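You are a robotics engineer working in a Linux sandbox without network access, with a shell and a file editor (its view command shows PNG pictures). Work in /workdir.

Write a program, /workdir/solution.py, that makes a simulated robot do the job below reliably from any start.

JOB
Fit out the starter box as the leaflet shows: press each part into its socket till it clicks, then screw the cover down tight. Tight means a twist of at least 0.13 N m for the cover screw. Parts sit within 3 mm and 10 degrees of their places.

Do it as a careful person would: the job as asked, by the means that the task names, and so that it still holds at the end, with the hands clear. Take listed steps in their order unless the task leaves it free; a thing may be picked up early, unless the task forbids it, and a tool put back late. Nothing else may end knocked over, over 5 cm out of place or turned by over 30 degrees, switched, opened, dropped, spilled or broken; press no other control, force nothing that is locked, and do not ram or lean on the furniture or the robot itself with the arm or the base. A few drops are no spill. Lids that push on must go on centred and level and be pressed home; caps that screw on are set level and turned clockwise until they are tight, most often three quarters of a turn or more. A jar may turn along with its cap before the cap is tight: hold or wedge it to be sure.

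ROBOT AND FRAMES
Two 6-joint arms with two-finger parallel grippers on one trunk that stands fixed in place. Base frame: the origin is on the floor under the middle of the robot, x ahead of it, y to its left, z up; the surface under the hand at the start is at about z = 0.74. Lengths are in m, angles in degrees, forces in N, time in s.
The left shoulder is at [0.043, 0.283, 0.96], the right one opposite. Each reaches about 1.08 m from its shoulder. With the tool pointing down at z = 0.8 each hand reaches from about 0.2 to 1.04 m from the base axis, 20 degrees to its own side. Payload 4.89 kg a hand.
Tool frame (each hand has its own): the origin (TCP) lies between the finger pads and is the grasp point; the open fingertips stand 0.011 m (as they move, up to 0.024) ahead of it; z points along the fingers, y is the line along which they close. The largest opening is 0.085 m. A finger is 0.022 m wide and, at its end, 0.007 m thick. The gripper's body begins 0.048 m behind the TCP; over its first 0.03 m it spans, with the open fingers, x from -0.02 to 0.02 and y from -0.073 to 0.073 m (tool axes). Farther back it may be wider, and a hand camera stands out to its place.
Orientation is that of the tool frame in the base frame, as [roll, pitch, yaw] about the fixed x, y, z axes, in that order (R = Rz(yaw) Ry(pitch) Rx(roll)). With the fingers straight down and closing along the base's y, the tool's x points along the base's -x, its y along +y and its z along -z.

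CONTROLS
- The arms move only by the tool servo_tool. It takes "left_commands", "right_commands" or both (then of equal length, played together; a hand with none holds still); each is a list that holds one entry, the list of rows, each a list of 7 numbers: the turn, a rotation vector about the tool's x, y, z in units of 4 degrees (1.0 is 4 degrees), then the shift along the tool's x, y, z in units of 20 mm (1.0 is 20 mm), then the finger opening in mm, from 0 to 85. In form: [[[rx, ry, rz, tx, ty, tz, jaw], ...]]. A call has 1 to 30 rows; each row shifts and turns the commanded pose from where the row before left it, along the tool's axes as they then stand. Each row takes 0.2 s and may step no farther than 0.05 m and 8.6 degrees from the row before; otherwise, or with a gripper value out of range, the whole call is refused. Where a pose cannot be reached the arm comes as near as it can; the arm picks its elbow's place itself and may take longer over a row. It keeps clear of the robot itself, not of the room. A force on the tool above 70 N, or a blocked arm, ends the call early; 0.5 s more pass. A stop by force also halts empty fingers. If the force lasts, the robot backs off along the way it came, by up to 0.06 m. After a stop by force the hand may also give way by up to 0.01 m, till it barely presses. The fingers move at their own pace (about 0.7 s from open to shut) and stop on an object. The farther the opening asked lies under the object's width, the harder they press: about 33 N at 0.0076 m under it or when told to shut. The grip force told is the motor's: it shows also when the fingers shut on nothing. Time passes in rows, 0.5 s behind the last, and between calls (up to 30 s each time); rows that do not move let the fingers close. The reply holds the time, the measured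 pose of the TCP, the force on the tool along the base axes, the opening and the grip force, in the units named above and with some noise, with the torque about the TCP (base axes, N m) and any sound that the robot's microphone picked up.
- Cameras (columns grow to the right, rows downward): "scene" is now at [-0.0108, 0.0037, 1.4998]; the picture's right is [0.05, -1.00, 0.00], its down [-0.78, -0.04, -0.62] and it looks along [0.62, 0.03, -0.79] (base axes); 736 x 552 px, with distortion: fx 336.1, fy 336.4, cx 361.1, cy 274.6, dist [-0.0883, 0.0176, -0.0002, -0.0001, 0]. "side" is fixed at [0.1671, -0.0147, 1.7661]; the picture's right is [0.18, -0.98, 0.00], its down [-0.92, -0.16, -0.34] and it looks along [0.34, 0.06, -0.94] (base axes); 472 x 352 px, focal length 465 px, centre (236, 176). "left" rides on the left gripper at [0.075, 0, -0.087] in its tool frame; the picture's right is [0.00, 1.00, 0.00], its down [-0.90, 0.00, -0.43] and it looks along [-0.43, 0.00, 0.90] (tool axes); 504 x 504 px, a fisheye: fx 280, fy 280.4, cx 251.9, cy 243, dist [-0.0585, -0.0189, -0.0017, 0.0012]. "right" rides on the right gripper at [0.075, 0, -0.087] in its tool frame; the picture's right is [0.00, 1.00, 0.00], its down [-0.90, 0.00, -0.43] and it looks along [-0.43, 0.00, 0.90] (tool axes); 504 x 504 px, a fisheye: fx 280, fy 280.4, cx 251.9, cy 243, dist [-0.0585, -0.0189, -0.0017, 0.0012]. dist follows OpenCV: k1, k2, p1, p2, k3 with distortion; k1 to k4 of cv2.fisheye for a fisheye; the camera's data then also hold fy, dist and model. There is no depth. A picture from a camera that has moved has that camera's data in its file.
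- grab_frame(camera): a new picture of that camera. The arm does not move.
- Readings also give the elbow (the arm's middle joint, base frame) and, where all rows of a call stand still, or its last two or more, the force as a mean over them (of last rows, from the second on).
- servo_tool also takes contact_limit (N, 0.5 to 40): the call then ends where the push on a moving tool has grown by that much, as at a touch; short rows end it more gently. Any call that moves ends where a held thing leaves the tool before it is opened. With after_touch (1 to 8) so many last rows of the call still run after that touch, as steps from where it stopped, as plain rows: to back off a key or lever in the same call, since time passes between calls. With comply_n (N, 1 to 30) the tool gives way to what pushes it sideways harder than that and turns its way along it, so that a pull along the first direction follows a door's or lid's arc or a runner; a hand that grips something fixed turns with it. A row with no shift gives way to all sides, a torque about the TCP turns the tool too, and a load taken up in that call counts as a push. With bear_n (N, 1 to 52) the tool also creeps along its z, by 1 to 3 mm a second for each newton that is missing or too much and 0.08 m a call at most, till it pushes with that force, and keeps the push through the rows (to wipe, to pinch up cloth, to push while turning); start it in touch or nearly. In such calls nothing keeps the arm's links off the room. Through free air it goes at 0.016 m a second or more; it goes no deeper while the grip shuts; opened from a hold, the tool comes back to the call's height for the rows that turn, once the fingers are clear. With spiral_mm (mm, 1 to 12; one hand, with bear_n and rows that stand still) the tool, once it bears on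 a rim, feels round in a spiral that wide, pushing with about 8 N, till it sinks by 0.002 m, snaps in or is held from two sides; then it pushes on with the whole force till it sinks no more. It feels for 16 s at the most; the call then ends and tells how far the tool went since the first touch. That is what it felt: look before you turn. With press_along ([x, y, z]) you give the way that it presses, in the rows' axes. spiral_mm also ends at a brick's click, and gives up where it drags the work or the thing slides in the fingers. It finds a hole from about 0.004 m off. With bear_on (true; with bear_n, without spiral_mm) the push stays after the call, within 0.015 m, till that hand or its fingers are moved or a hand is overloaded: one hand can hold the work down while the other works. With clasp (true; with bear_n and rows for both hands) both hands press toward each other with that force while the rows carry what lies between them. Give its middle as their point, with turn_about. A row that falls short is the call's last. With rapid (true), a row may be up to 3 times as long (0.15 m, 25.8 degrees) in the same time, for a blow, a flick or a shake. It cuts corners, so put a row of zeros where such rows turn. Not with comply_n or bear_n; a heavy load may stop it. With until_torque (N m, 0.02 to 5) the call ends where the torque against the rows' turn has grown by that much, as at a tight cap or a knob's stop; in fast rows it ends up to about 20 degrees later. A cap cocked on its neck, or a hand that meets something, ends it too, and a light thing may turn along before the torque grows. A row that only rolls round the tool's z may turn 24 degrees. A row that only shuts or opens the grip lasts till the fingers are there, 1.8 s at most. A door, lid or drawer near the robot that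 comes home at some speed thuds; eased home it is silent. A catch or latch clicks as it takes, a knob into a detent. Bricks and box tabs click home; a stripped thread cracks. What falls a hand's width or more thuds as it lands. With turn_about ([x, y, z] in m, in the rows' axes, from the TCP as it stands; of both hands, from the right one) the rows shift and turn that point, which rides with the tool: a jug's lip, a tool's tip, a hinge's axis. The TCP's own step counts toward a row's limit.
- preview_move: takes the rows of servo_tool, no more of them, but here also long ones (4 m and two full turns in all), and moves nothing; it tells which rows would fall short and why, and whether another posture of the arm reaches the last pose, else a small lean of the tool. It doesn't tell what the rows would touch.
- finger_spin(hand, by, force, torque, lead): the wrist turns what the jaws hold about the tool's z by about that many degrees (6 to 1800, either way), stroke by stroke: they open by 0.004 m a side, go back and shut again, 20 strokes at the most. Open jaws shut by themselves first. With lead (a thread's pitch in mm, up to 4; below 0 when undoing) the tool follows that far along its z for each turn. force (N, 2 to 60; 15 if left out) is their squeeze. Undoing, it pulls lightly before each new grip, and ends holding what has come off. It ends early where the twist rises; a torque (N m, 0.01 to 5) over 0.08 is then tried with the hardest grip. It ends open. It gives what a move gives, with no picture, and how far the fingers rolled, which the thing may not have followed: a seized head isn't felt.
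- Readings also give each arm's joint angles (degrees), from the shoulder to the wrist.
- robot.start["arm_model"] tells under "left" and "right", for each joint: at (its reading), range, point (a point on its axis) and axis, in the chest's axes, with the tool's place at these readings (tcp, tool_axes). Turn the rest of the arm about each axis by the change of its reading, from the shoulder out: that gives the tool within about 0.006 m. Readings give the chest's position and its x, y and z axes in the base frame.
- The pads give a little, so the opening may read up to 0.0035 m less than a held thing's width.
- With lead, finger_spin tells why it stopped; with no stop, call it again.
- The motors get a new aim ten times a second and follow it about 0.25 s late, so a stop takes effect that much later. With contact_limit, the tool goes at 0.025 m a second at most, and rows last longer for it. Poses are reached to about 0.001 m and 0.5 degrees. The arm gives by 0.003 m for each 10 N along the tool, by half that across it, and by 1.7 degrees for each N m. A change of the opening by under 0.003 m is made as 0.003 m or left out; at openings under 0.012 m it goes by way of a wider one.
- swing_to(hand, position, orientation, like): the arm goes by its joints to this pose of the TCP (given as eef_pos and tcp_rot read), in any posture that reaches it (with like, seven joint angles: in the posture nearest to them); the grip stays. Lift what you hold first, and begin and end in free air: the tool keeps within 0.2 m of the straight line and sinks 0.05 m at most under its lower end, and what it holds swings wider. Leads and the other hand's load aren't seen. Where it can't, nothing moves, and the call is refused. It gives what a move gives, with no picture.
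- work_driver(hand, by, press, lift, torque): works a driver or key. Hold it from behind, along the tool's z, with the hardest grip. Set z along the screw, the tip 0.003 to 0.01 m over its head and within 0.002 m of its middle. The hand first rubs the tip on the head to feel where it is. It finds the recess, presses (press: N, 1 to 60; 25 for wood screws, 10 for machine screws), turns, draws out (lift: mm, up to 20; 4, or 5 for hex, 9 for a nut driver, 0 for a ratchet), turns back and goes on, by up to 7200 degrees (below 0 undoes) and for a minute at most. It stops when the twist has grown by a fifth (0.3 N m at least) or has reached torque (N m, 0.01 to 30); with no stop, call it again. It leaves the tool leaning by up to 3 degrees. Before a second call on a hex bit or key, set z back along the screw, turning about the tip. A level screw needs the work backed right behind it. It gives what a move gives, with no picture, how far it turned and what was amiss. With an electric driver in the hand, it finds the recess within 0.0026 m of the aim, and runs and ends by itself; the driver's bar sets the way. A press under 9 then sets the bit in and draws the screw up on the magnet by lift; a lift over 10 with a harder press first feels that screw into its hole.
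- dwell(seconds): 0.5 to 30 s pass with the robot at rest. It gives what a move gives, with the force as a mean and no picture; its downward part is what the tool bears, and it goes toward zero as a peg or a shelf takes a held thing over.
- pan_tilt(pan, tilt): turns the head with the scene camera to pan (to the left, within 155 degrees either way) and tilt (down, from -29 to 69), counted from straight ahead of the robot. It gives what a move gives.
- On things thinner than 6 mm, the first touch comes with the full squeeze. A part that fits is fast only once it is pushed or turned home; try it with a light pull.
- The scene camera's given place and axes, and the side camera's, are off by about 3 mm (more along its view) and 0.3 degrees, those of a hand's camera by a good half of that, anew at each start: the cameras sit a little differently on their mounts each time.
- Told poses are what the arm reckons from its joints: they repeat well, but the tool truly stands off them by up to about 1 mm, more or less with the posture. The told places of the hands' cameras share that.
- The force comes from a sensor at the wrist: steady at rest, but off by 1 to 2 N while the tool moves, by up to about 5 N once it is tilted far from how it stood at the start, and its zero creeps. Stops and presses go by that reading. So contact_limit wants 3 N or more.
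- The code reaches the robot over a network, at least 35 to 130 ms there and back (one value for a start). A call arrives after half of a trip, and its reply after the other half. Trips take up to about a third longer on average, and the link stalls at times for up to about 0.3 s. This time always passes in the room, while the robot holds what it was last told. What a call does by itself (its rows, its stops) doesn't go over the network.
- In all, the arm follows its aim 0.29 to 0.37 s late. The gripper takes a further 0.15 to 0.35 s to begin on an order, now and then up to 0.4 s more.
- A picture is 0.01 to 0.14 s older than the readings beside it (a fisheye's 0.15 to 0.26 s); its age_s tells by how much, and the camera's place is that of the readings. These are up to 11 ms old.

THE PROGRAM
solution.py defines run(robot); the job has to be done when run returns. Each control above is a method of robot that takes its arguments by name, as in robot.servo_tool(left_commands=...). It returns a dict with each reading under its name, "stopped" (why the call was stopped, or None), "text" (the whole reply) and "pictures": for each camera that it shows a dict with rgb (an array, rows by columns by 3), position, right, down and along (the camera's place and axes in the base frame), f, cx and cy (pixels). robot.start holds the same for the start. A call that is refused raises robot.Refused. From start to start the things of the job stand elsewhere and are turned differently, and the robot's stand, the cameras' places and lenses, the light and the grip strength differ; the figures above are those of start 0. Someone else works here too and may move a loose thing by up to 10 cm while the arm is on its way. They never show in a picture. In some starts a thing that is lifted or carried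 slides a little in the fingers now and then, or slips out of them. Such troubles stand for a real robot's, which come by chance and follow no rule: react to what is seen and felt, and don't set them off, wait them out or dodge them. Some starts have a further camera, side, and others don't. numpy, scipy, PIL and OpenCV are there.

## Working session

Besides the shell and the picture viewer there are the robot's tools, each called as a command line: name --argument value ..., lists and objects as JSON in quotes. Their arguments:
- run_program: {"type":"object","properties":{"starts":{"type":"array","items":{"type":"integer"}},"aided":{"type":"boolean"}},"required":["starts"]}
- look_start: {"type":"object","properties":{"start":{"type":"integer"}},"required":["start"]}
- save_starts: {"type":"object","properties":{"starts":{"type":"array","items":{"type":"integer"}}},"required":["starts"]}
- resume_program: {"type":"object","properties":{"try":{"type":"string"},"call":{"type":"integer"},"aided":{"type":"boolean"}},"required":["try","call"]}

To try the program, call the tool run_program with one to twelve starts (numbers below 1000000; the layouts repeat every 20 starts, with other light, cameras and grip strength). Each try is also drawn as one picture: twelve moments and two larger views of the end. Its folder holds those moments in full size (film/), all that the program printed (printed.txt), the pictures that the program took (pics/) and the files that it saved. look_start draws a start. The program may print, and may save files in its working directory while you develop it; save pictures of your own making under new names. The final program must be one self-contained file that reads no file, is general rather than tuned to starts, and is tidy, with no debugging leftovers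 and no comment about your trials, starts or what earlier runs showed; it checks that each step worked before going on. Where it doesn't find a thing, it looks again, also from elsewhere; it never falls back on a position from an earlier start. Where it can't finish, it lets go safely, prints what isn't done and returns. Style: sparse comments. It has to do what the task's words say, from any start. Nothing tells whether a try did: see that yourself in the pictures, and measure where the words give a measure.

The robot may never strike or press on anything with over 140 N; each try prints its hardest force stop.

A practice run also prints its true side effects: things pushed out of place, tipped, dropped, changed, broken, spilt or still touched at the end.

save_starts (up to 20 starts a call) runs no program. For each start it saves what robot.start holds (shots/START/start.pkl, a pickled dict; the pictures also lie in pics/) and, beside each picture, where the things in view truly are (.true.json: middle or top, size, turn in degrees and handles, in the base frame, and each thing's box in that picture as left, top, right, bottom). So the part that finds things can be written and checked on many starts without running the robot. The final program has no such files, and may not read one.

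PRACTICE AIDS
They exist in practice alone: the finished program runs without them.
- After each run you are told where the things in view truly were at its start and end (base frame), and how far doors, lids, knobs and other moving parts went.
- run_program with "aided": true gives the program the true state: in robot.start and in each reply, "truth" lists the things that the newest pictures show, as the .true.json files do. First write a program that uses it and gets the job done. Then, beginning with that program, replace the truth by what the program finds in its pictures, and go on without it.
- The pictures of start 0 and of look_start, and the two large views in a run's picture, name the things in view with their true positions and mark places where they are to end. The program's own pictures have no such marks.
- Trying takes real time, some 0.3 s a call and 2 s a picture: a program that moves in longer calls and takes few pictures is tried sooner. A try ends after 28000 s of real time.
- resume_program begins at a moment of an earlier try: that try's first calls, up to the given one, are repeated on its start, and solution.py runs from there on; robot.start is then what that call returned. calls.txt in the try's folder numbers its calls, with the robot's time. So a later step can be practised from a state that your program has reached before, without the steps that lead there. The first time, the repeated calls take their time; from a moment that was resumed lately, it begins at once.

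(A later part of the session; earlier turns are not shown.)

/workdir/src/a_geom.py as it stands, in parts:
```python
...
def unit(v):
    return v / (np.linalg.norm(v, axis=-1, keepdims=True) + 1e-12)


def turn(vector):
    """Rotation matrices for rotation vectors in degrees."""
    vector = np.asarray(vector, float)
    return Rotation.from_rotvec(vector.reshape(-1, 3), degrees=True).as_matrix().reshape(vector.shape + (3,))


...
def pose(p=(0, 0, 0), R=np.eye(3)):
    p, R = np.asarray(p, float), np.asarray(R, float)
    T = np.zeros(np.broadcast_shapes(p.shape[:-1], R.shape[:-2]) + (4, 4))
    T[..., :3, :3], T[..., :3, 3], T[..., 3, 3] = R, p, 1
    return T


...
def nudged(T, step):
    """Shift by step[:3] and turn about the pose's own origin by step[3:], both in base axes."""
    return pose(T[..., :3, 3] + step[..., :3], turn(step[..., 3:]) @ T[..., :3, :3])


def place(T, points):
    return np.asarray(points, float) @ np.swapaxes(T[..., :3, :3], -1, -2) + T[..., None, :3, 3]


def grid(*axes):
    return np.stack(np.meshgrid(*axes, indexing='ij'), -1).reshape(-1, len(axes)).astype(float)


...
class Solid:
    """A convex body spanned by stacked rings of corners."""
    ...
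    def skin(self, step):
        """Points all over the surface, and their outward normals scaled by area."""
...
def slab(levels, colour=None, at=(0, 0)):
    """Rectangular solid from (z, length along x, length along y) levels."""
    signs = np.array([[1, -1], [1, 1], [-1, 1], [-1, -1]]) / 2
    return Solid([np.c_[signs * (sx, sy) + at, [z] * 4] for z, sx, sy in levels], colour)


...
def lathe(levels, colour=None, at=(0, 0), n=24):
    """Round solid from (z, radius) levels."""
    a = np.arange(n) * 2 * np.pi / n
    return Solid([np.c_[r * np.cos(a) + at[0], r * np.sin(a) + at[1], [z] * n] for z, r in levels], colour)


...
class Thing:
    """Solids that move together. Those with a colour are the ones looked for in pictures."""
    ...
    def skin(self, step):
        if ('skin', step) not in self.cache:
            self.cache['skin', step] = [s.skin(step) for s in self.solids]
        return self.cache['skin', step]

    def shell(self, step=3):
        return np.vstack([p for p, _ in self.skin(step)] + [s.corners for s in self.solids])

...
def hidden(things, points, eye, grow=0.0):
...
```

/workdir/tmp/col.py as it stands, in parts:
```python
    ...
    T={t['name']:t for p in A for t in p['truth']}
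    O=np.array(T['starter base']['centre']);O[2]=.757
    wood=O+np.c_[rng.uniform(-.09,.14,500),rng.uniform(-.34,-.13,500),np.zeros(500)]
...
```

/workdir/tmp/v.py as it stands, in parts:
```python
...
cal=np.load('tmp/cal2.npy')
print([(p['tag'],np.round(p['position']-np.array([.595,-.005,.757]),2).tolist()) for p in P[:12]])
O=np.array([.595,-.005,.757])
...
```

View /workdir/tmp/a.png

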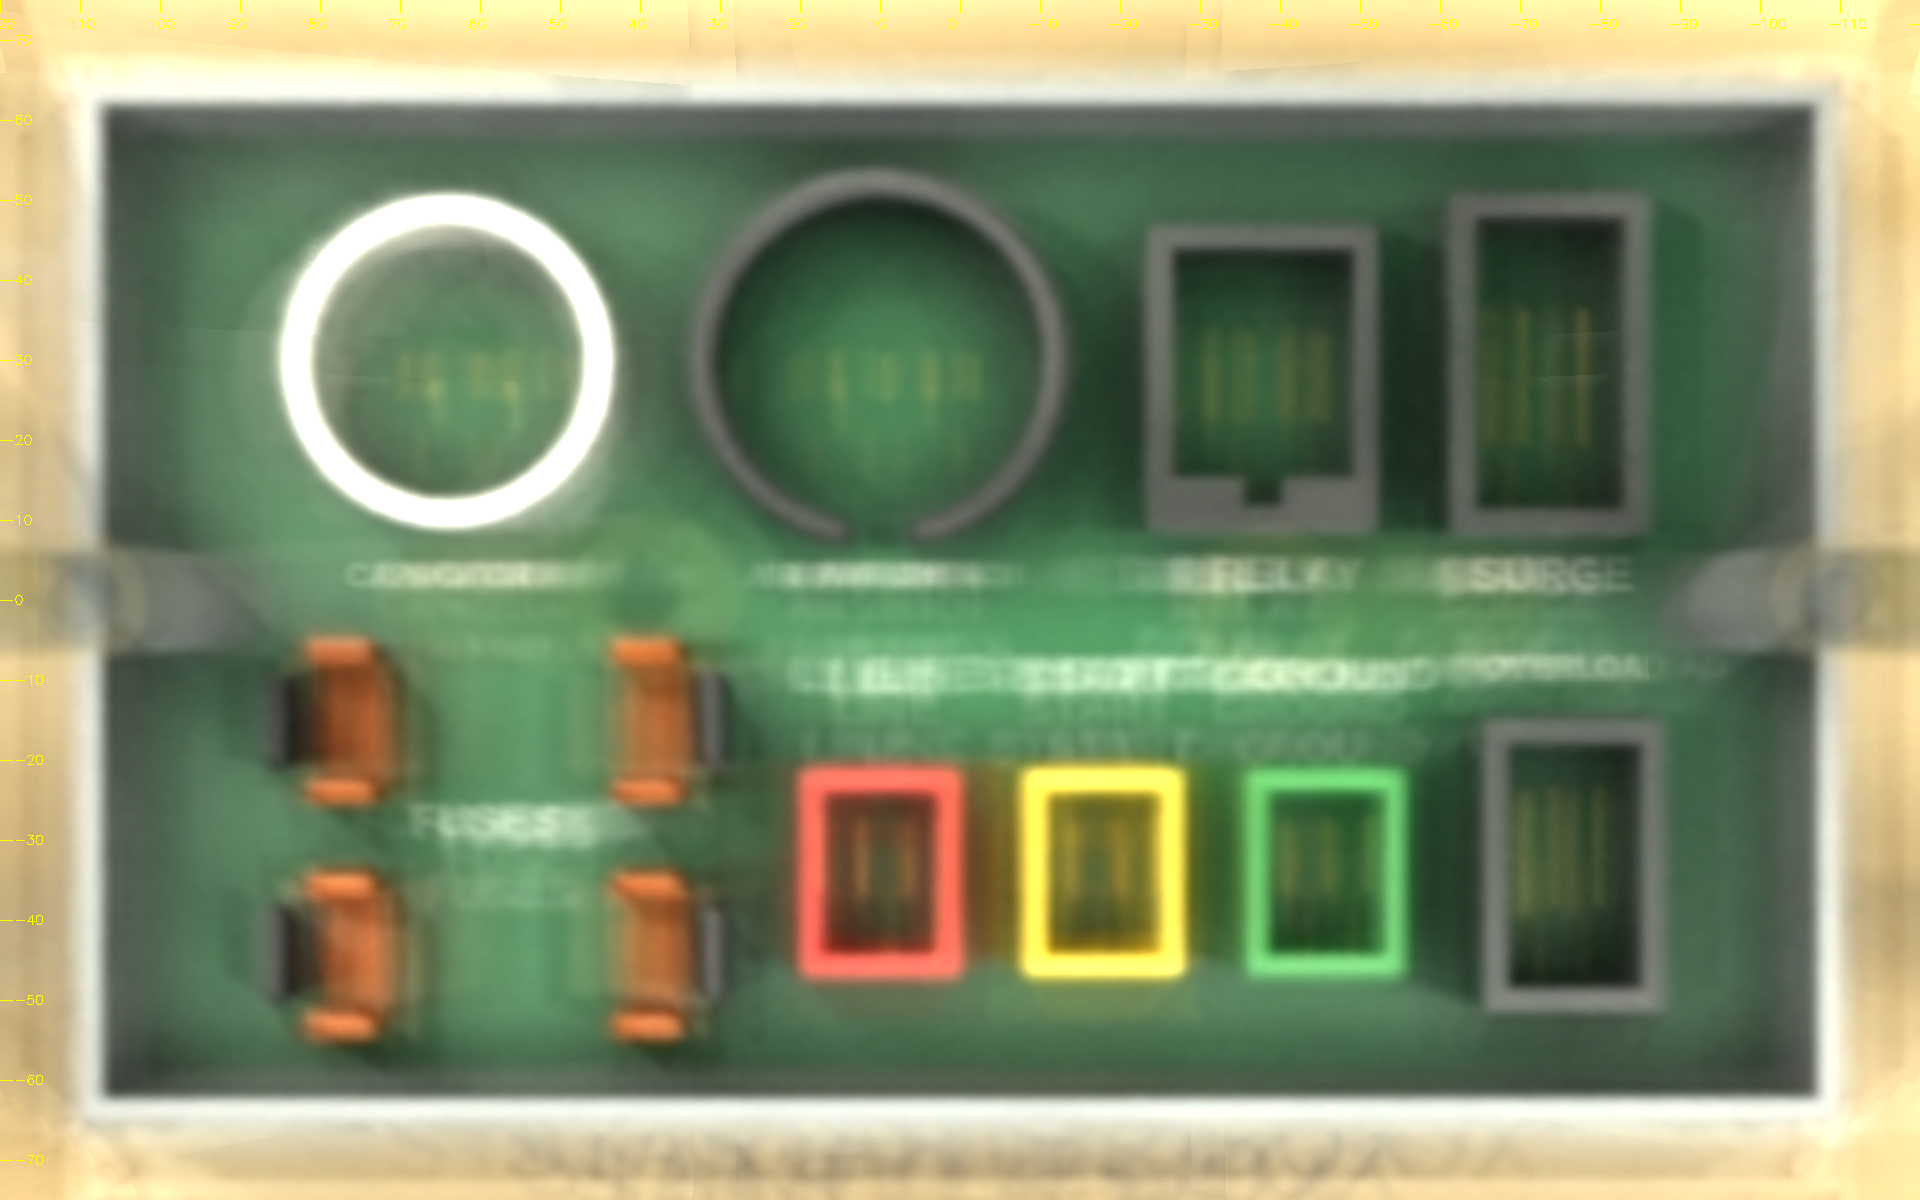

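```bash
cd /workdir && cat > src/b_model.py <<'E'

# ---------------------------------------------------------------- the kit
# The base's and the board's origin is the middle of the base, on the board's top.

TABLE, FLOOR, POST = -17, 12, 72


def socket(sx, sy, rim, colour, at):
    return [box(sx + 6.6, sy + 6.6, FLOOR, rim, colour, at), box(sx + 0.6, sy + 0.6, rim, rim + 0.05, 'pcb', at)]


def ring(r, colour, at):
    return [rod(r + 3.7, FLOOR, 22, colour, at, 32), rod(r + 0.4, 22, 22.05, 'pcb', at, 32)]


def base_solids():
    solids = [box(124, 214, 0, FLOOR, 'pcb'), box(138, 228, 0, FLOOR - 1)]
    for side in (-1, 1):
        solids += [box(3, 220, FLOOR, 22, 'steel', (63.5 * side, 0)), box(130, 3, FLOOR, 22, 'steel', (0, 108.5 * side)),
                   rod(6.5, FLOOR, POST, None, (0, 98 * side), 12)]
        for x in (-15.2, -44.6):
            solids += [box(21, 9, FLOOR, 26, None, (x, 58 + 19.5 * side)), box(12, 3, FLOOR, 24, None, (x, 58 + 27.3 * side))]
    for y, colour in ((10, 'red'), (-18, 'yellow'), (-46, 'green')):
        solids += socket(20, 14, 20, colour, (-34, y))
    solids += socket(30, 16, 21, 'grey', (-33, -77)) + socket(36, 18, 21, 'grey', (30, -74))
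    solids += [box(38.3, 28.6, FLOOR, 21, 'grey', (28, -38))] + ring(17, 'white', (30, 64)) + ring(20, 'grey', (30, 10))
    return solids


def board_solids():
    solids = [box(240, 700, TABLE, 0, 'wood', (25, 0)), box(900, 1400, TABLE - 30, TABLE, None, (50, 0))]
    solids += [rod(7, 0, 15, None, at, 12) for at in ((-47, 147), (-47, -155))]
    return solids + [box(6, 20, 0, 9, None, (25 + dx, y)) for dx in (-17, 17) for y in (-262, -316)]


def plug(sx, sy, height, colour):
    return slab([(-height / 2, sx - 1.6, sy - 1.6), (0.8 - height / 2, sx, sy), (height / 2, sx, sy)], colour)


def shapes():
    """Each loose part stands upright about its middle, turned as it goes into the base."""
    parts = {colour + ' jumper': [plug(20, 14, 24, colour)] for colour in ('green', 'yellow', 'red')}
    parts['breaker'] = [plug(30, 16, 30, 'grey'), rod(4, 15, 23, 'red', n=12)]
    parts['air switch'] = [lathe([(-14, 19.2), (-13.2, 20), (8, 20), (14, 15)], 'white', n=32),
                           rod(2.7, 20, 33, 'brass', n=8).at(pose((0, 0, -7), turn(-90 * Y)))]
    parts['capacitor'] = [lathe([(-26, 16.2), (-25.2, 17), (26, 17)], 'black', n=32)]
    parts['relay'] = [plug(28, 22, 36, 'orange'), box(3.5, 4, -18, 18, 'orange', (-15.75, 0))]
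    parts['surge module'] = [plug(36, 18, 42, 'blue')]
    return parts


LEAFLET = [Solid([[(96, -210, 0), (96, 210, 0), (-96, 210, 0), (-96, -210, 0)],
                  [(96, -210, 265), (96, 210, 265), (89, 210, 265), (89, -210, 265)]], 'white')]

E
cat > src/c_vision.py <<'E'

# ---------------------------------------------------------------- pictures

# name: (colour under even light, darkest and brightest shade, gloss, how common)
PAINTS = {
    'wood': ((200, 165, 110), 0.45, 1.2, 3, 6), 'table': ((118, 146, 120), 0.35, 1.2, 3, 6),
    'pcb': ((36, 98, 62), 0.4, 1.2, 8, 1), 'red': ((222, 58, 48), 0.4, 1.15, 16, 1),
    'yellow': ((245, 200, 40), 0.45, 1.15, 16, 1), 'green': ((70, 160, 72), 0.35, 1.15, 16, 1),
    'orange': ((222, 118, 28), 0.45, 1.15, 16, 1), 'blue': ((50, 94, 170), 0.4, 1.15, 16, 1),
    'brass': ((210, 155, 40), 0.45, 1.2, 10, 0.4), 'white': ((245, 243, 230), 0.6, 1.15, 3, 1),
    'steel': ((180, 181, 175), 0.55, 1.1, 3, 0.5), 'grey': ((92, 92, 89), 0.5, 1.3, 4, 1),
    'black': ((45, 45, 43), 0.35, 1.4, 8, 1)}


def paint_tables():
    """For each paint, how likely it is at each of 64 x 64 x 64 colours."""
    tables, n = {}, 100000
    for name, (colour, dark, bright, gloss, share) in PAINTS.items():
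        rgb = RNG.uniform(dark, bright, (n, 1)) * colour + RNG.exponential(gloss, (n, 1))
        rgb *= RNG.normal(1, 0.022, (n, 3))
        cells = np.clip(rgb / 5, 0, 63).astype(int) @ (4096, 64, 1)
        tables[name] = gaussian_filter(np.bincount(cells, minlength=64 ** 3).reshape(64, 64, 64) * share / n, 0.7).ravel()
    total = sum(tables.values()) + 1e-6
    return {name: (table / total).astype(np.float32) for name, table in tables.items()}


PAINT_TABLES = paint_tables()


class Camera:
    """What is learnt about a camera: its colour gains and how it really sits on its mount."""

    def __init__(self):
        self.gain, self.mount = np.ones(3, np.float32), np.eye(4)


class Shot:
    def __init__(self, picture, camera, fingers=None):
        """fingers: None for a fixed camera, else whether the hand's fingers are wide open."""
        u, _, vt = np.linalg.svd(np.array([picture['right'], picture['down'], picture['along']], float).T)
        self.told, self.camera = pose(np.array(picture['position']) * 1000, u @ vt), camera
        self.focal = np.array([picture['f'], picture.get('fy', picture['f'])], np.float32)
        self.centre = np.array([picture['cx'], picture['cy']], np.float32)
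        self.dist, self.fisheye = [float(k) for k in picture.get('dist', [0] * 4)], picture.get('model') == 'fisheye'
        self.rgb = cv2.GaussianBlur(picture['rgb'].astype(np.float32), (0, 0), 0.6)
        self.clear = np.zeros(self.rgb.shape[:2], np.float32)
        self.clear[2:-2, 2:-2] = 1
        if fingers is not None:
            v, u = np.indices(self.clear.shape)
            x, y = abs(u - self.centre[0]) / self.focal[0], (v - self.centre[1]) / self.focal[1]
            between = (x < 0.3) & (y + 0.9 * x < 0.74) & (y < 0.55) & fingers
            self.clear *= (np.hypot(x, y) < 0.92) & ((y < 0.12) | between)
        self.maps = {}

    @property
    def T(self):
        return self.told @ self.camera.mount

    @property
    def eye(self):
        return self.T[:3, 3]

    def project(self, points):
        T, k = self.T.astype(points.dtype), self.dist
        q = (points - T[:3, 3]) @ T[:3, :3]
        r = np.sqrt(q[..., 0] ** 2 + q[..., 1] ** 2) + 1e-6
        a = np.minimum(np.arctan2(r, q[..., 2]), 1.2) if self.fisheye else np.minimum(r / np.maximum(q[..., 2], 1), 2)
        a2 = a * a
        a = a * (1 + a2 * (k[0] + a2 * (k[1] + (a2 * (k[2] + a2 * k[3]) if self.fisheye else 0))))
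        return q[..., :2] * (a / r)[..., None] * self.focal + self.centre

    def colours(self, uv):
        return lookup(self.rgb, uv) * self.camera.gain

    def paint(self, name, blur=0):
        """How likely each pixel shows that paint; 0 where the hand or the lens's rim is."""
        if (name, blur) not in self.maps:
            if blur:
                image = cv2.GaussianBlur(self.paint(name), (0, 0), blur)
            else:
                cells = np.minimum(self.rgb * self.camera.gain / 5, 63).astype(np.int32)
                image = PAINT_TABLES[name][cells[..., 0] * 4096 + cells[..., 1] * 64 + cells[..., 2]] * self.clear
            self.maps[name, blur] = image
        return self.maps[name, blur]

    def sees(self, points, things, grow=0.0):
        seen = lookup(self.clear, self.project(points)) > 0.99
        lifted = points[seen] + unit(self.eye - points[seen]) * 0.3
        seen[seen] = ~hidden(things, lifted, self.eye, grow)
        return seen


def lookup(image, uv):
    flat = np.asarray(uv, np.float32).reshape(-1, 2)
    padded = np.zeros((len(flat) // 256 + 1, 256, 2), np.float32)
    padded.reshape(-1, 2)[:len(flat)] = flat
    values = cv2.remap(image, padded, None, cv2.INTER_LINEAR)
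    return values.reshape((-1,) + image.shape[2:])[:len(flat)].reshape(uv.shape[:-1] + image.shape[2:])


def balance(shots, points, things, paint):
    """Set the camera's gains so that these points of a known surface get its colour."""
    seen = np.vstack([lookup(s.rgb, s.project(points[s.sees(points, things)])) for s in shots])
    if len(seen) > 20:
        shots[0].camera.gain = np.float32(PAINTS[paint][0] / np.median(seen, 0))
        for shot in shots:
            shot.maps.clear()


def coverage(thing, shots, poses, blur):
    """For each pose, how well the thing's colours fill its outline, from -1 to 1."""
    score, area = np.zeros(len(poses)), 0
    for solid, (points, normals) in zip(thing.solids, thing.skin(max(4, thing.size / 30, min(thing.size / 4, 7)))):
        if solid.colour:
            keep = gap([Thing('', [s for s in thing.solids if s is not solid] or [solid], np.eye(4))],
                       points + unit(normals)) > 0
            points, normals = place(poses, points[keep]).astype(np.float32), normals[keep]
            for shot in shots:
                towards = np.einsum('nij,ni->nj', poses[:, :3, :3], unit(shot.eye - poses[:, :3, 3]))
                weight, uv = np.maximum(towards @ normals.T, 0), shot.project(points)
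                image = 2 * shot.paint(solid.colour, blur) - shot.clear
                score += (weight * lookup(image, uv)).sum(1)
                area += np.linalg.norm(normals, axis=1).sum() / 4
    return score / area


def climb(thing, shots, poses, spread, keep=12, rounds=14, blur=1):
    """Improve the best of these poses by random steps. Best first."""
    scores = coverage(thing, shots, poses, 2 * blur)
    poses = poses[np.argsort(-scores)[:keep]]
    for scale in np.geomspace(1, 0.15, rounds):
        steps = RNG.normal(size=(len(poses), 24, 6)) * spread * scale * (RNG.random((len(poses), 24, 6)) < 0.6)
        steps[:, 0] = 0
        tries = nudged(poses[:, None], steps)
        scores = coverage(thing, shots, tries.reshape(-1, 4, 4), blur).reshape(len(poses), -1)
        poses = tries[np.arange(len(poses)), scores.argmax(1)]
    return poses[np.argsort(-scores.max(1))]


def visible_edges(thing, shot, others):
    wire = thing.wire()
    points, (along, a, b) = place(thing.T, wire[:, 0]), np.moveaxis(wire[:, 1:] @ thing.T[:3, :3].T, 1, 0)
    towards = unit(shot.eye - points)
    fa, fb = (a * towards).sum(1), (b * towards).sum(1)
    keep = (fa * fb < 0) | ((np.minimum(fa, fb) > 0.2) & ((a * b).sum(1) < 0.5))
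    keep[keep] = shot.sees(points[keep] + unit(a + b)[keep] * 0.2, [thing] + others)
    return points[keep], along[keep]


def edge_offsets(shot, points, along, reach):
    """How many pixels off the nearest strong edge is, how strong, and how it moves with the point."""
    uv = shot.project(points)
    tangent = unit(shot.project(points + along * 0.1) - uv)
    normal = tangent[:, ::-1] * (1, -1)
    steps = np.arange(-reach - 1.5, reach + 1.6, 0.5)
    line = uv[:, None] + steps[:, None] * normal[:, None]
    profile = sum(shot.colours(line + k * tangent[:, None]) for k in (-1.2, 0, 1.2)) / 3
    slope = np.linalg.norm(profile[:, 4:] - profile[:, :-4], axis=2) / 2
    before, here, after = slope[:, :-2], slope[:, 1:-1], slope[:, 2:]
    steps = steps[3:-3]
    merit = np.sqrt(here) * ((here >= before) & (here > after)) * np.exp(-(steps / reach) ** 2)
    at = np.arange(len(points)), merit.argmax(1)
    fine = 0.25 * (after - before)[at] / np.maximum((2 * here - before - after)[at], 1e-6)
    strength = np.clip((here[at] - 3) / 10, 0, 1) * (merit[at] > 0)
    moves = np.stack([((shot.project(points + 0.1 * e) - uv) * normal).sum(1) * 10 for e in np.eye(3)], 1)
    return steps[at[1]] + np.clip(fine, -0.25, 0.25), strength, moves


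def refine(thing, shots, others, spread, reaches=(4, 3, 2, 2), calibrate=False):
    """Move the thing, and with calibrate the camera's mount, till its edges lie on those in the shots.

    spread is how far each of the six pose values may be off. Returns the share of edges that match.
    """
    sigma = np.r_[spread, np.array([3, 3, 3, 0.3, 0.3, 0.3]) * calibrate]
    total, share = np.zeros(12), 0
    for reach in reaches:
        rows = []
        for shot in shots:
            points, along = visible_edges(thing, shot, others)
            if len(points):
                offset, strength, moves = edge_offsets(shot, points, along, reach)
                R = shot.T[:3, :3]
                rows.append(np.c_[offset, strength, moves, np.radians(np.cross(points - thing.T[:3, 3], moves)),
                                  -moves @ R, -np.radians(np.cross(points - shot.eye, moves)) @ R])
        if sum(len(r) for r in rows) < 12:
            return 0
        rows = np.vstack(rows)
        offset, strength, J = rows[:, 0], rows[:, 1], rows[:, 2:] * sigma
        step = np.zeros(12)
        for _ in range(5):
            weight = strength / (1 + ((offset - J @ step) / (0.25 * reach)) ** 2)
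            step = np.linalg.solve(J.T * weight @ J + np.eye(12), J.T * weight @ offset - total)
        total += step
        share = np.mean(np.sqrt(strength) * np.exp(-((offset - J @ step) / 0.8) ** 2))
        thing.T = nudged(thing.T, (step * sigma)[:6])
        if calibrate:
            shots[0].camera.mount = shots[0].camera.mount @ nudged(np.eye(4), (step * sigma)[6:])
    return share


def filling(thing, shot, others):
    """How much of the thing shows in the shot, and how much of that has its colour."""
    shown = right = whole = 0
    for solid, (points, normals) in zip(thing.solids, thing.skin(max(2.5, thing.size / 20))):
        if solid.colour:
            points = place(thing.T, points)
            weight = np.maximum((normals @ thing.T[:3, :3].T * unit(shot.eye - points)).sum(1), 0)
            points, weight = points[weight > 0], weight[weight > 0]
            seen = weight * shot.sees(points, [thing] + others)
            whole, shown = whole + weight.sum(), shown + seen.sum()
            right += seen @ lookup(shot.paint(solid.colour), shot.project(points))
    return shown / whole, right / max(shown, 1e-6)

E
cat > tmp/common.py <<'E'
import pickle,sys,time,os
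exec(''.join(open('/workdir/src/'+f).read() for f in sorted(os.listdir('/workdir/src')) if f[0] in os.environ.get('MODS','abcd')))
np.set_printoptions(linewidth=200,suppress=True,precision=2)
def load(k):
    A,L,S=pickle.load(open('/workdir/data/s%d.pkl'%k,'rb'))
    T={t['name']:t for p in A for t in p['truth']}
    O=np.array(T['starter base']['centre'])*1000;O[2]=757
    return A,L,S,T,O
def crop(shot,c,size,n,things=(),others=()):
    z=unit(c-shot.eye); x=unit(np.cross(z,Z+1e-3*X)); y=np.cross(z,x)
    u=(np.arange(n)-n/2+.5)*size/n
    im=np.clip(shot.colours(shot.project(c+u[None,:,None]*x+u[:,None,None]*y)),0,255).astype(np.uint8).copy()
    for t in things:
        P,_=visible_edges(t,shot,[o for o in others if o is not t])
        d=P-shot.eye; q=shot.eye+d*((c-shot.eye)@z/(d@z))[:,None]-c
        for a,b in zip(q@x,q@y): cv2.circle(im,(int((a/size*n+n/2-.5)*16),int((b/size*n+n/2-.5)*16)),12,(255,0,255),-1,cv2.LINE_AA,4)
    return im
def sheet(ims,cols,name='tmp/a.png'):
    ims=list(ims)
    while len(ims)%cols: ims.append(ims[0]*0)
    cv2.imwrite('/workdir/'+name,np.vstack([np.hstack(ims[i:i+cols]) for i in range(0,len(ims),cols)])[...,::-1])
def label(im,s):
    return cv2.putText(np.ascontiguousarray(im),str(s),(3,14),0,0.45,(0,255,255),1)
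E
cat > tmp/t1.py <<'E'
exec(open('tmp/common.py').read())
base=Thing('base',base_solids()); board=Thing('board',board_solids())
cals={}
for k in range(20):
    A,L,S,T,O=load(k); s='%2d'%k
    for P in (A[:4],L[3:7]):
        cam=Camera(); shots=[Shot(p,cam,True) for p in P]
        base.T=pose(O+RNG.normal(size=3)*[4,4,3],turn(Z*RNG.normal())); board.T=pose(O); t0=time.time()
        balance(shots,O+grid(np.arange(-90,140,10),np.arange(-200,200,10),[0]),[base],'wood')
        base.T=climb(base,shots,nudged(base.T,RNG.normal(size=(200,6))*[5,5,3,0,0,1.5]),np.array([3,3,2,0,0,1]),keep=3,rounds=8)[0]
        e0=base.T[:3,3]-O
        q=refine(base,shots,[],[5,5,3,0,0,2],(6,5,4,3,2,2,2),True)
        s+=' | %s q%.2f %s yaw %.2f m %s'%(np.round(e0,1),q,base.T[:3,3]-O,np.degrees(base.T[1,0]),np.round(cam.mount[:3,3],1))
        cals[k,P is not None and len(cals)%2]=cam.mount,cam.gain,base.T
    print(s,'%.1fs'%(time.time()-t0))
pickle.dump(cals,open('tmp/cals.pkl','wb'))
sheet([crop(s,O+[0,0,20],260,900,[base]) for s in shots],2)
E
python tmp/t1.py
```

```text
 0 | [-1.1  0.3  3.2] q0.66 [-1.05  0.56 -0.32] yaw 0.23 m [ 0.8 -1.2  2.5] | [ 0.2 -0.6  0.2] q0.67 [ 0.08  0.29 -0.3 ] yaw -0.02 m [ 1.7  0.9 -0.1] 0.7s
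 1 | [-0.9 -0.2 -2. ] q0.69 [0.07 0.17 0.6 ] yaw -0.12 m [ 1.3  1.3 -4. ] | [ 0.6  1.5 -3.3] q0.70 [ 0.17  0.9  -1.14] yaw 0.10 m [-0.3  0.1 -3.5] 0.7s
 2 | [-0.6 -0.2 -0.5] q0.68 [-0.04 -0.    0.05] yaw 0.13 m [-0.2  2.3  0.3] | [-0.1  0.4 -0. ] q0.68 [ 0.23  0.35 -0.4 ] yaw -0.18 m [-0.1  0.1  0.5] 0.7s
 3 | [-0.4  0.3  0.8] q0.72 [-0.5  -0.07  0.2 ] yaw -0.14 m [ 0.5  1.1 -0.3] | [ 0.3 -0.4  1.4] q0.71 [-0.34  0.27 -1.12] yaw -0.12 m [-1.1 -0.8  0.5] 0.7s
 4 | [-0.6 -0.7  2.7] q0.70 [-0.3  -0.09 -0.14] yaw -0.21 m [-0.3  1.3  3. ] | [ 0.8 -0.5  3.6] q0.69 [-0.01 -0.12 -0.49] yaw -0.18 m [-0.5 -1.7  2. ] 0.7s
 5 | [-0.9 -0.1  2.6] q0.71 [-0.59 -0.1   0.75] yaw -0.08 m [-0.3  0.7 -0.8] | [ 0.7  0.5 -0.5] q0.72 [-0.02  0.76 -0.83] yaw 0.09 m [-0.6 -1.2 -1.9] 0.7s
 6 | [ 0.  -1.3  3.6] q0.70 [ 0.63 -0.99  0.57] yaw 0.13 m [0.4 1.5 3.3] | [-0.5  0.1 -0.2] q0.67 [-0.41 -0.08 -0.16] yaw 0.39 m [ 1.1  0.9 -0.7] 0.7s
 7 | [-0.6 -0.6  2.6] q0.70 [-0.22  0.65 -0.57] yaw 0.14 m [-0.3 -0.9  3.1] | [ 0.3  0.8 -1.8] q0.65 [ 0.35  0.28 -0.38] yaw 0.02 m [ 0.8  0.8 -3.2] 0.6s
 8 | [-0.8 -0.4 -1.6] q0.68 [-0.14 -0.12  0.05] yaw 0.10 m [ 0.   1.6 -2.9] | [-0.3  0.4 -0.5] q0.69 [-0.35  0.66 -0.28] yaw 0.19 m [-0.4  0.2 -2.1] 0.6s
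 9 | [-0.9 -1.  -0. ] q0.70 [-0.66 -0.46 -0.32] yaw -0.17 m [-0.1  0.8 -1.5] | [0.4 0.8 0.3] q0.68 [ 0.55  0.55 -0.43] yaw 0.16 m [0.4 1.1 1. ] 0.7s
10 | [ 0.1 -0.1 -2.2] q0.70 [ 0.55  0.36 -0.88] yaw -0.14 m [-0.4  0.8 -2.4] | [-0.1 -0.   4.3] q0.66 [-0.29 -0.15 -0.69] yaw -0.22 m [-0.1 -1.   3.6] 0.7s
11 | [-0.5 -0.1  3.2] q0.72 [-0.63  0.34 -0.39] yaw -0.16 m [-0.3 -1.   2.3] | [0.  0.3 0.9] q0.68 [ 0.25  0.07 -0.02] yaw -0.24 m [-0.5  1.1 -1.3] 0.7s
12 | [-0.3  0.7  1.8] q0.69 [0.13 0.53 0.22] yaw 0.08 m [-0.7  1.8 -0.7] | [0.6 1.3 0.7] q0.69 [0.46 1.12 0.52] yaw 0.18 m [ 1.1  0.4 -0.8] 0.6s
13 | [1.  0.  0.8] q0.67 [ 0.21  0.24 -0.72] yaw -0.20 m [ 0.  -0.2 -0.6] | [-0.2  0.7 -0.5] q0.73 [-0.47 -0.25 -0.23] yaw -0.13 m [-1.9 -0.5 -1.9] 0.7s
14 | [ 0.5 -1.2  0.6] q0.71 [ 0.29 -0.56 -0.71] yaw 0.02 m [ 0.2 -0.6 -0.9] | [ 0.8  0.3 -0.9] q0.69 [ 0.15 -0.48  0.16] yaw 0.18 m [-2.3 -0.4 -3.9] 0.7s
15 | [-0.9  1.   0.4] q0.67 [-0.67  0.7   0.49] yaw -0.05 m [ 0.7  1.5 -0.1] | [-0.   0.7 -1.2] q0.63 [ 0.27  0.03 -0.68] yaw -0.02 m [ 0.   1.8 -0.3] 0.7s
16 | [0.8 1.2 3.5] q0.70 [0.06 0.95 0.28] yaw -0.20 m [-0.1 -0.9 -0.4] | [1.4 0.7 1.7] q0.68 [ 0.51  0.99 -0.5 ] yaw -0.10 m [ 0.  -1.1  0.1] 0.7s
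17 | [ 0.8 -0.1  1.9] q0.62 [ 0.5  -0.32  1.38] yaw 0.03 m [-0.6  0.5 -3. ] | [0.9 1.1 7.4] q0.72 [0.47 0.39 0.74] yaw -0.21 m [-1.1 -0.9  3.6] 0.7s
18 | [0.2 0.8 0.5] q0.71 [-0.49  1.13 -0.5 ] yaw -0.15 m [ 0.5 -1.6 -1.2] | [1.5 0.3 0.7] q0.62 [0.37 0.66 0.26] yaw -0.12 m [ 2.1 -0.4 -1.3] 0.6s
19 | [ 0.6 -1.1  0.6] q0.73 [-0.5   0.01  0.22] yaw 0.19 m [ 0.1 -0.6 -0.7] | [ 0.2  1.1 -0.6] q0.69 [0.15 0.7  0.21] yaw 0.11 m [-1.3  1.6 -2.9] 0.7s
```

View /workdir/tmp/a.png

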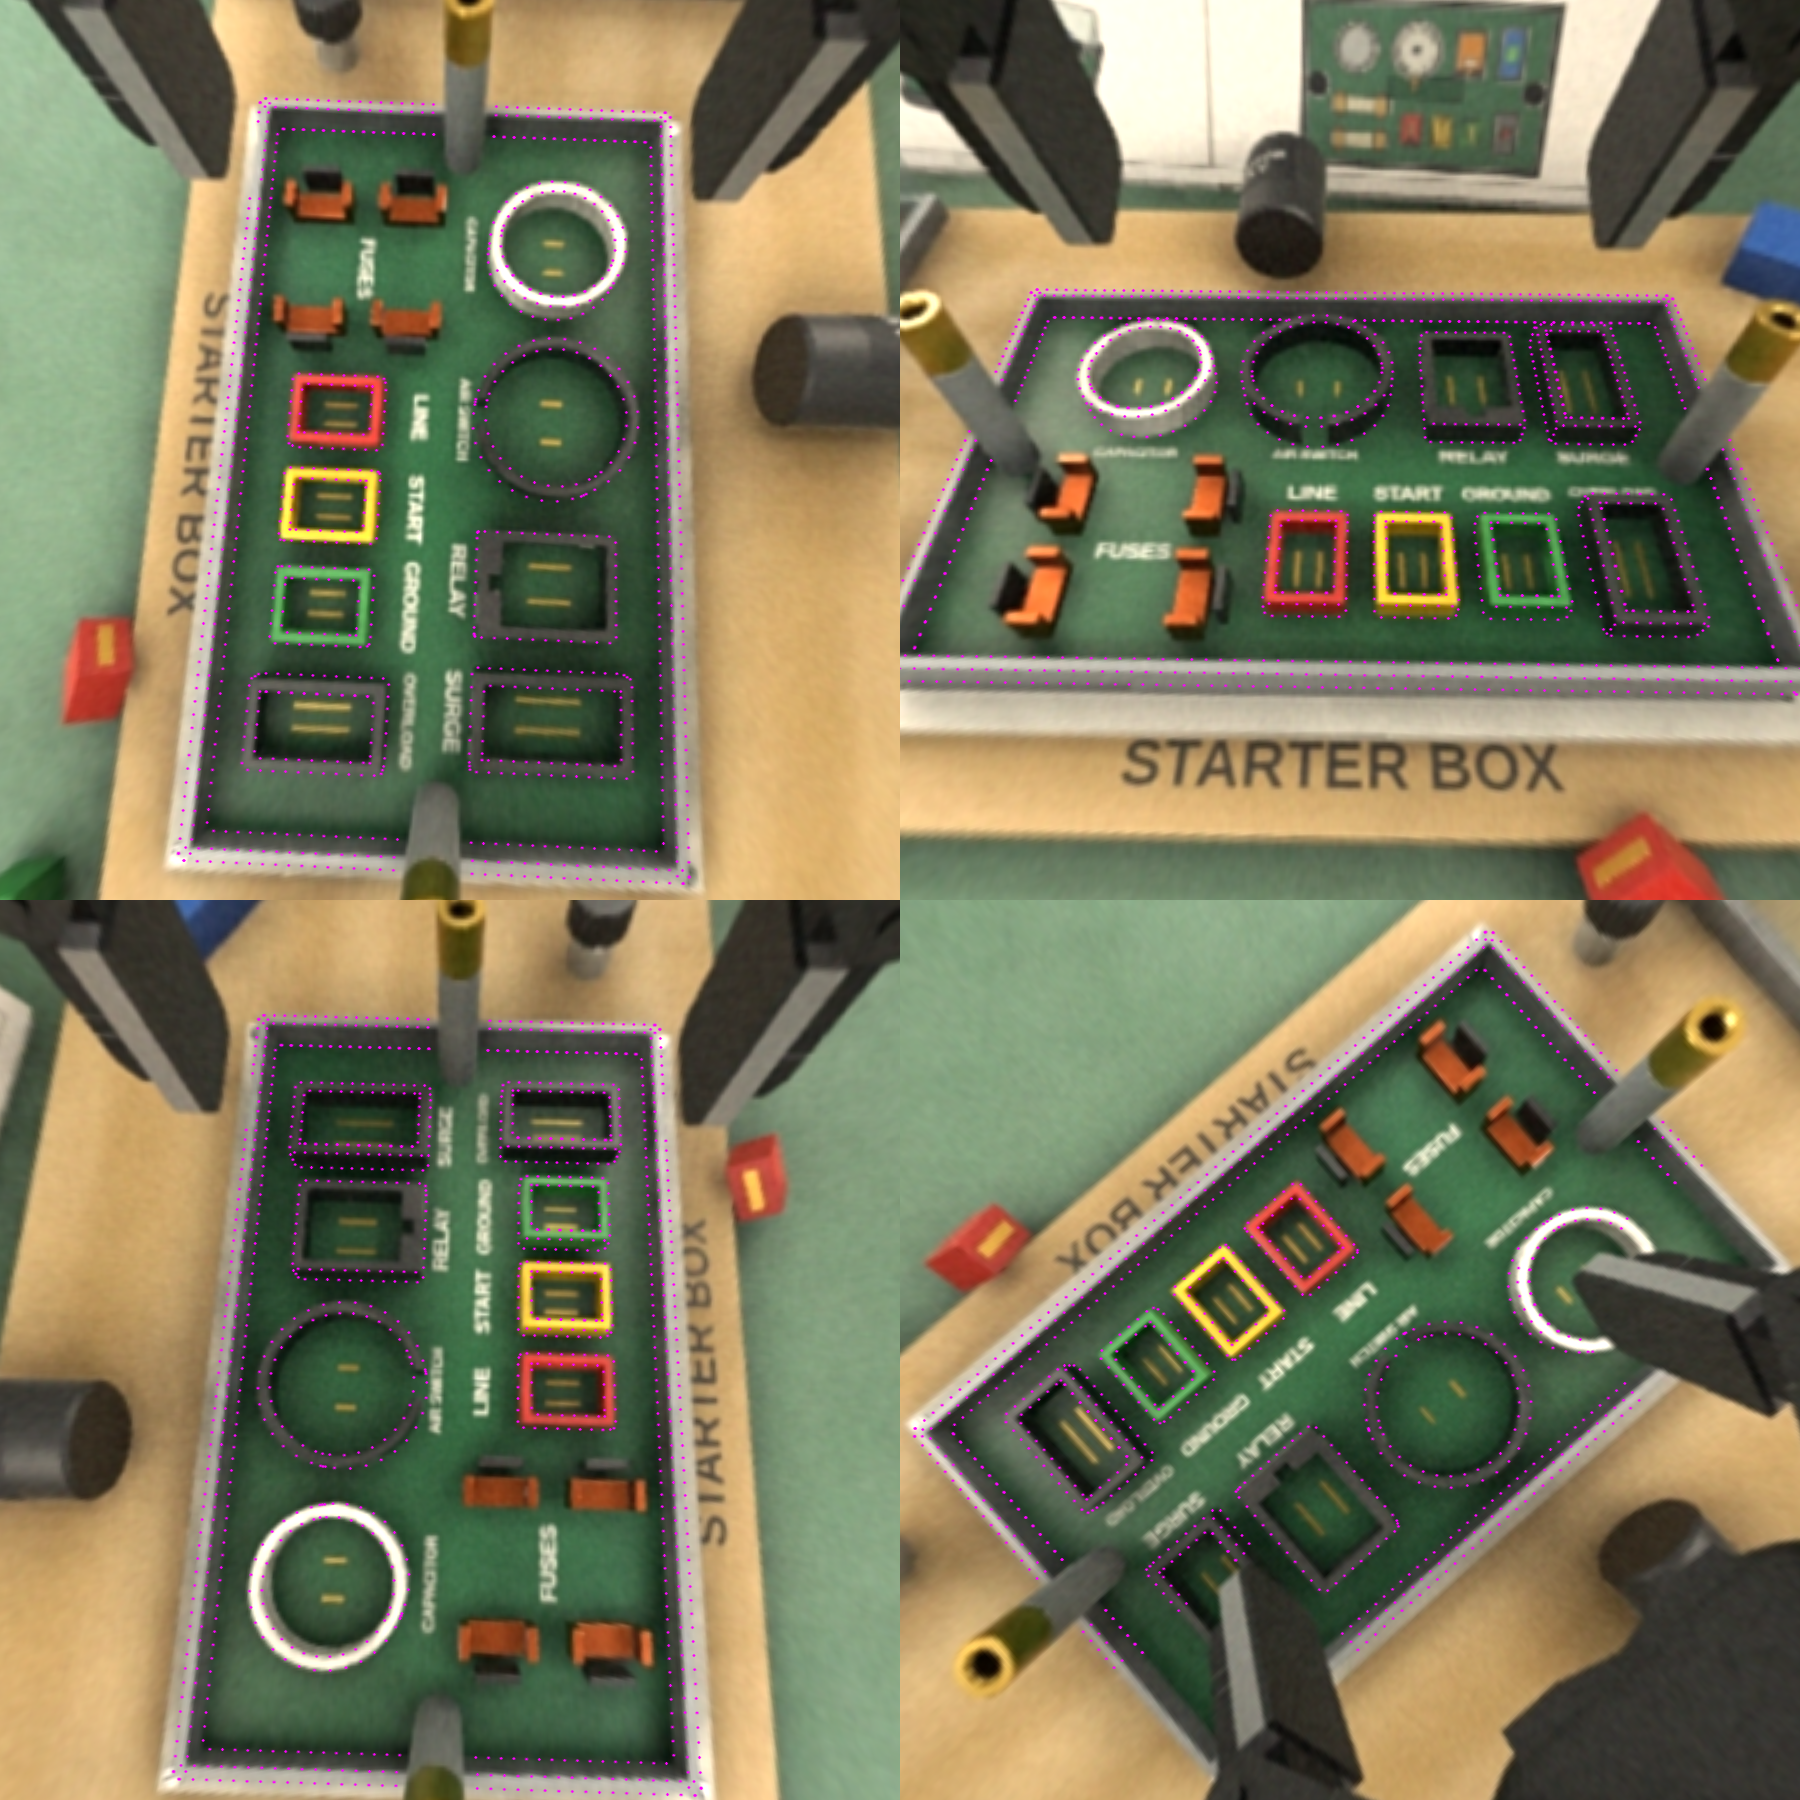

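```bash
cd /workdir && python -c "
import numpy as np,pickle
from scipy.spatial.transform import Rotation as R
c=pickle.load(open('tmp/cals.pkl','rb'))
for i,f in enumerate(('tmp/cal2.npy','tmp/cal2L.npy')):
    a=np.load(f); print(a[:3]*1000,np.degrees(a[3:])); m=c[2,i][0]; print(m[:3,3],R.from_matrix(m[:3,:3]).as_rotvec(degrees=True))
M=np.array([np.r_[v[0][:3,3],R.from_matrix(v[0][:3,:3]).as_rotvec(degrees=True)] for v in c.values()]); print(M.mean(0),M.std(0))
"
```

```text
[-0.48012837  2.44494272  0.41135078] [ 0.11437342  0.03854121 -0.09755231]
[-0.16350931  2.2793792   0.31868223] [ 0.0022218   0.01821696 -0.22501133]
[-0.44910542  1.23603094  0.12868993] [-0.0519904   0.3296992   0.05063677]
[-0.07732672  0.10337757  0.49589016] [-0.33339922  0.14336936  0.22733251]
[-0.03640708  0.22797655 -0.43961418 -0.04696246  0.0711446  -0.01258626] [0.86138982 1.08186076 2.06909529 0.10945272 0.11950932 0.16574079]
```

```bash
cd /workdir && cat > src/d_find.py <<'E'

# ---------------------------------------------------------------- finding things

FLAT = np.array([1, 1, 0, 0, 0, 1])
ANY_TURN = Rotation.random(500, random_state=1).as_matrix()
RESTING = (turn(np.arange(0, 180, 15)[:, None, None] * Z) @ turn([0 * X, 90 * X, 90 * Y])).reshape(-1, 3, 3)


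def match(thing, shots, others):
    """How much of the thing's outline has its colour, over the shots that show it; None if none does."""
    shown, right = np.array([filling(thing, s, others) for s in shots]).T
    return shown @ right / shown.sum() if shown.sum() > 0.5 else None


def fit(thing, shots, others, near):
    """Fit the thing's whole pose near a point. Returns how well it fits, from 0 to 1."""
    shots = sorted((s for s in shots if s.sees(near[None], [])[0]), key=lambda s: np.linalg.norm(s.eye - near))[:6]
    if len(shots) < 2:
        return 0
    spread = np.array([4, 4, 4, 14, 14, 14])
    near = climb(thing, shots, pose(near, RESTING), spread * 1.5, 3, 4)[0, :3, 3]
    results = []
    for T in climb(thing, shots, pose(near, np.concatenate([RESTING, ANY_TURN])), spread):
        if len(results) < 5 and all(gap([Thing('', thing.marks[:1], U)], place(T, thing.marks[0].corners)).max() > 2
                                    for _, U in results):
            thing.T = T
            share = refine(thing, shots, others, [3, 3, 3, 10, 10, 10])
            sunk = max(0, -gap(others, place(thing.T, thing.shell())).min() - 2)
            results.append((share * np.sqrt(match(thing, shots, others) or 0) * np.exp(-sunk / 8), thing.T))
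    quality, thing.T = max(results, key=lambda r: r[0])
    return quality


def spots(colour, shots, others, area):
    """Places in the area (x, y, z axes of a grid) where all shots show that colour, likeliest first."""
    points = grid(*area).astype(np.float32)
    votes = seen = 0
    for shot in shots:
        uv = shot.project(points)
        votes, seen = votes + lookup(shot.paint(colour, 2.5), uv), seen + lookup(shot.clear, uv)
    score = (votes / np.maximum(seen, 2)).reshape([len(a) for a in area])
    wide = gaussian_filter(score.max(2), 4)[..., None]
    score = np.maximum(score - wide, 0).ravel()
    keep = np.flatnonzero(score > 0.12)
    keep = keep[gap(others, points[keep], 4) > 3]
    found = []
    while len(keep) and len(found) < 6:
        found.append(points[keep[score[keep].argmax()]].astype(float))
        keep = keep[np.linalg.norm(points[keep] - found[-1], axis=1) > 28]
    return found


def search(thing, shots, others, area):
    best = 0, None
    for near in spots(thing.marks[0].colour, shots, others, area):
        best = max(best, (fit(thing, shots, others, near), thing.T), key=lambda r: r[0])
        if best[0] > 0.55:
            break
    thing.T = best[1]
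    return best[0]

E
cat > tmp/t2.py <<'E'
exec(open('tmp/common.py').read())
cals=pickle.load(open('tmp/cals.pkl','rb'))
NM={'breaker':'overload breaker','capacitor':'start capacitor','relay':'start relay'}
ims=[]; res={}
for k in map(int,sys.argv[1:]):
    A,L,S,T,O=load(k); s='%2d'%k; t0=time.time()
    cam=Camera(); cam.mount,cam.gain,B=cals[k,0]
    base=Thing('base',base_solids(),B); board=Thing('board',board_solids(),B)
    shots=[Shot(p,cam,True) for p in A[4:11]]
    lf=T['starter box leaflet']; leaf=Thing('leaflet',LEAFLET,pose(np.r_[np.array(lf['centre'][:2])*1000,740],turn(Z*(lf['yaw']+90))))
    others=[base,board,leaf]
    area=[O[0]+np.arange(-260,260,6),O[1]+np.arange(-480,300,6),O[2]+np.arange(-9,30,9)]
    P={n:Thing(n,v) for n,v in shapes().items()}
    for n in ['green jumper','yellow jumper','red jumper','relay','surge module','air switch','capacitor','breaker']:
        t=P[n]; q=search(t,shots,others,area); tr=T[NM.get(n,n)]
        if t.T is None: s+=' %s LOST'%n; ims.append(np.zeros((120,240,3),np.uint8)); continue
        e=np.linalg.norm(t.T[:3,3]-np.array(tr['centre'])*1000); tl=np.degrees(np.arccos(abs(t.T[2,2]))); tt=min(tr['tilt'],180-tr['tilt'])
        s+=' | %s %.2f %.1f %.0f%s'%(n[:3],q,e,tl-tt,' BAD' if e>5.5 or abs(tl-tt)>8 else '')
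        c=np.array(tr['centre'])*1000; v=sorted((x for x in shots if x.sees(c[None],[])[0]),key=lambda x:np.linalg.norm(x.eye-c))
        ims.append(label(np.hstack([crop(x,c,75,120,[t],others) for x in (v[0],v[-1])]),k)); others.append(t); res[k,n]=t.T
    print(s,'%.0fs'%(time.time()-t0),flush=True)
sheet(ims,8)
pickle.dump(res,open('tmp/poses%s.pkl'%sys.argv[1],'wb'))
E
python tmp/t2.py 0 1 2 3 4 5 6 7 8 9
```

```text
 0 | gre 0.48 4.3 -43 BAD | yel 0.61 0.8 -2 | red 0.72 0.8 -1 | rel 0.62 3.1 -1 | sur 0.64 1.3 -1 | air 0.45 9.7 15 BAD | cap 0.16 15.9 -48 BAD | bre 0.27 556.8 -25 BAD 8s
 1 | gre 0.76 1.0 -0 | yel 0.49 1.1 -0 | red 0.76 1.0 -1 | rel 0.53 1.6 -0 | sur 0.71 0.2 -0 | air 0.23 12.4 78 BAD | cap 0.45 0.4 -1 | bre 0.21 5.5 -43 BAD 10s
 2 | gre 0.23 173.3 -5 BAD | yel 0.60 0.8 -4 | red 0.78 5.1 -41 BAD | rel 0.59 1.9 -1 | sur 0.75 0.6 -1 | air 0.19 230.5 66 BAD | cap 0.40 0.9 -2 | bre 0.28 445.9 -42 BAD 9s
 3 | gre 0.60 1.2 1 | yel 0.48 5.1 -42 BAD | red 0.71 1.0 -1 | rel 0.69 3.1 -1 | sur 0.72 0.2 -0 | air 0.21 6.3 89 BAD | cap 0.40 1.3 -3 | bre 0.53 3.9 -3 8s
 4 | gre 0.75 0.8 -1 | yel 0.72 0.9 -1 | red 0.50 1.1 -21 BAD | rel 0.28 2.0 -15 BAD | sur 0.69 0.9 -1 | air 0.17 260.7 72 BAD | cap 0.13 217.9 -41 BAD | bre 0.29 130.9 -20 BAD 9s
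 5 | gre 0.24 183.9 -4 BAD | yel 0.60 1.1 0 | red 0.67 1.4 1 | rel 0.59 1.9 -1 | sur 0.80 0.9 -0 | air 0.19 10.1 20 BAD | cap 0.17 291.1 -50 BAD | bre 0.27 93.1 -43 BAD 8s
 6 | gre 0.71 1.4 -1 | yel 0.56 1.2 -2 | red 0.74 1.4 -2 | rel 0.61 2.9 -2 | sur 0.75 1.3 -0 | air 0.15 5.8 81 BAD | cap 0.44 1.2 -2 | bre 0.58 2.8 -1 6s
 7 | gre 0.68 0.5 -4 | yel 0.63 1.1 -3 | red 0.72 1.1 -0 | rel 0.63 2.6 -1 | sur 0.73 0.5 -1 | air 0.15 7.1 89 BAD | cap 0.43 2.3 -1 | bre 0.35 348.4 -43 BAD 8s
 8 | gre 0.74 0.3 -1 | yel 0.71 0.7 -1 | red 0.60 2.3 -14 BAD | rel 0.67 2.2 -1 | sur 0.73 0.6 -2 | air 0.13 276.7 70 BAD | cap 0.15 552.7 -47 BAD | bre 0.61 3.9 -1 7s
 9 | gre 0.78 0.9 -0 | yel 0.64 1.3 -3 | red 0.62 0.2 -7 | rel 0.56 1.5 -1 | sur 0.71 1.1 -1 | air 0.11 91.5 79 BAD | cap 0.17 548.9 -46 BAD | bre 0.20 300.2 -59 BAD 8s
```

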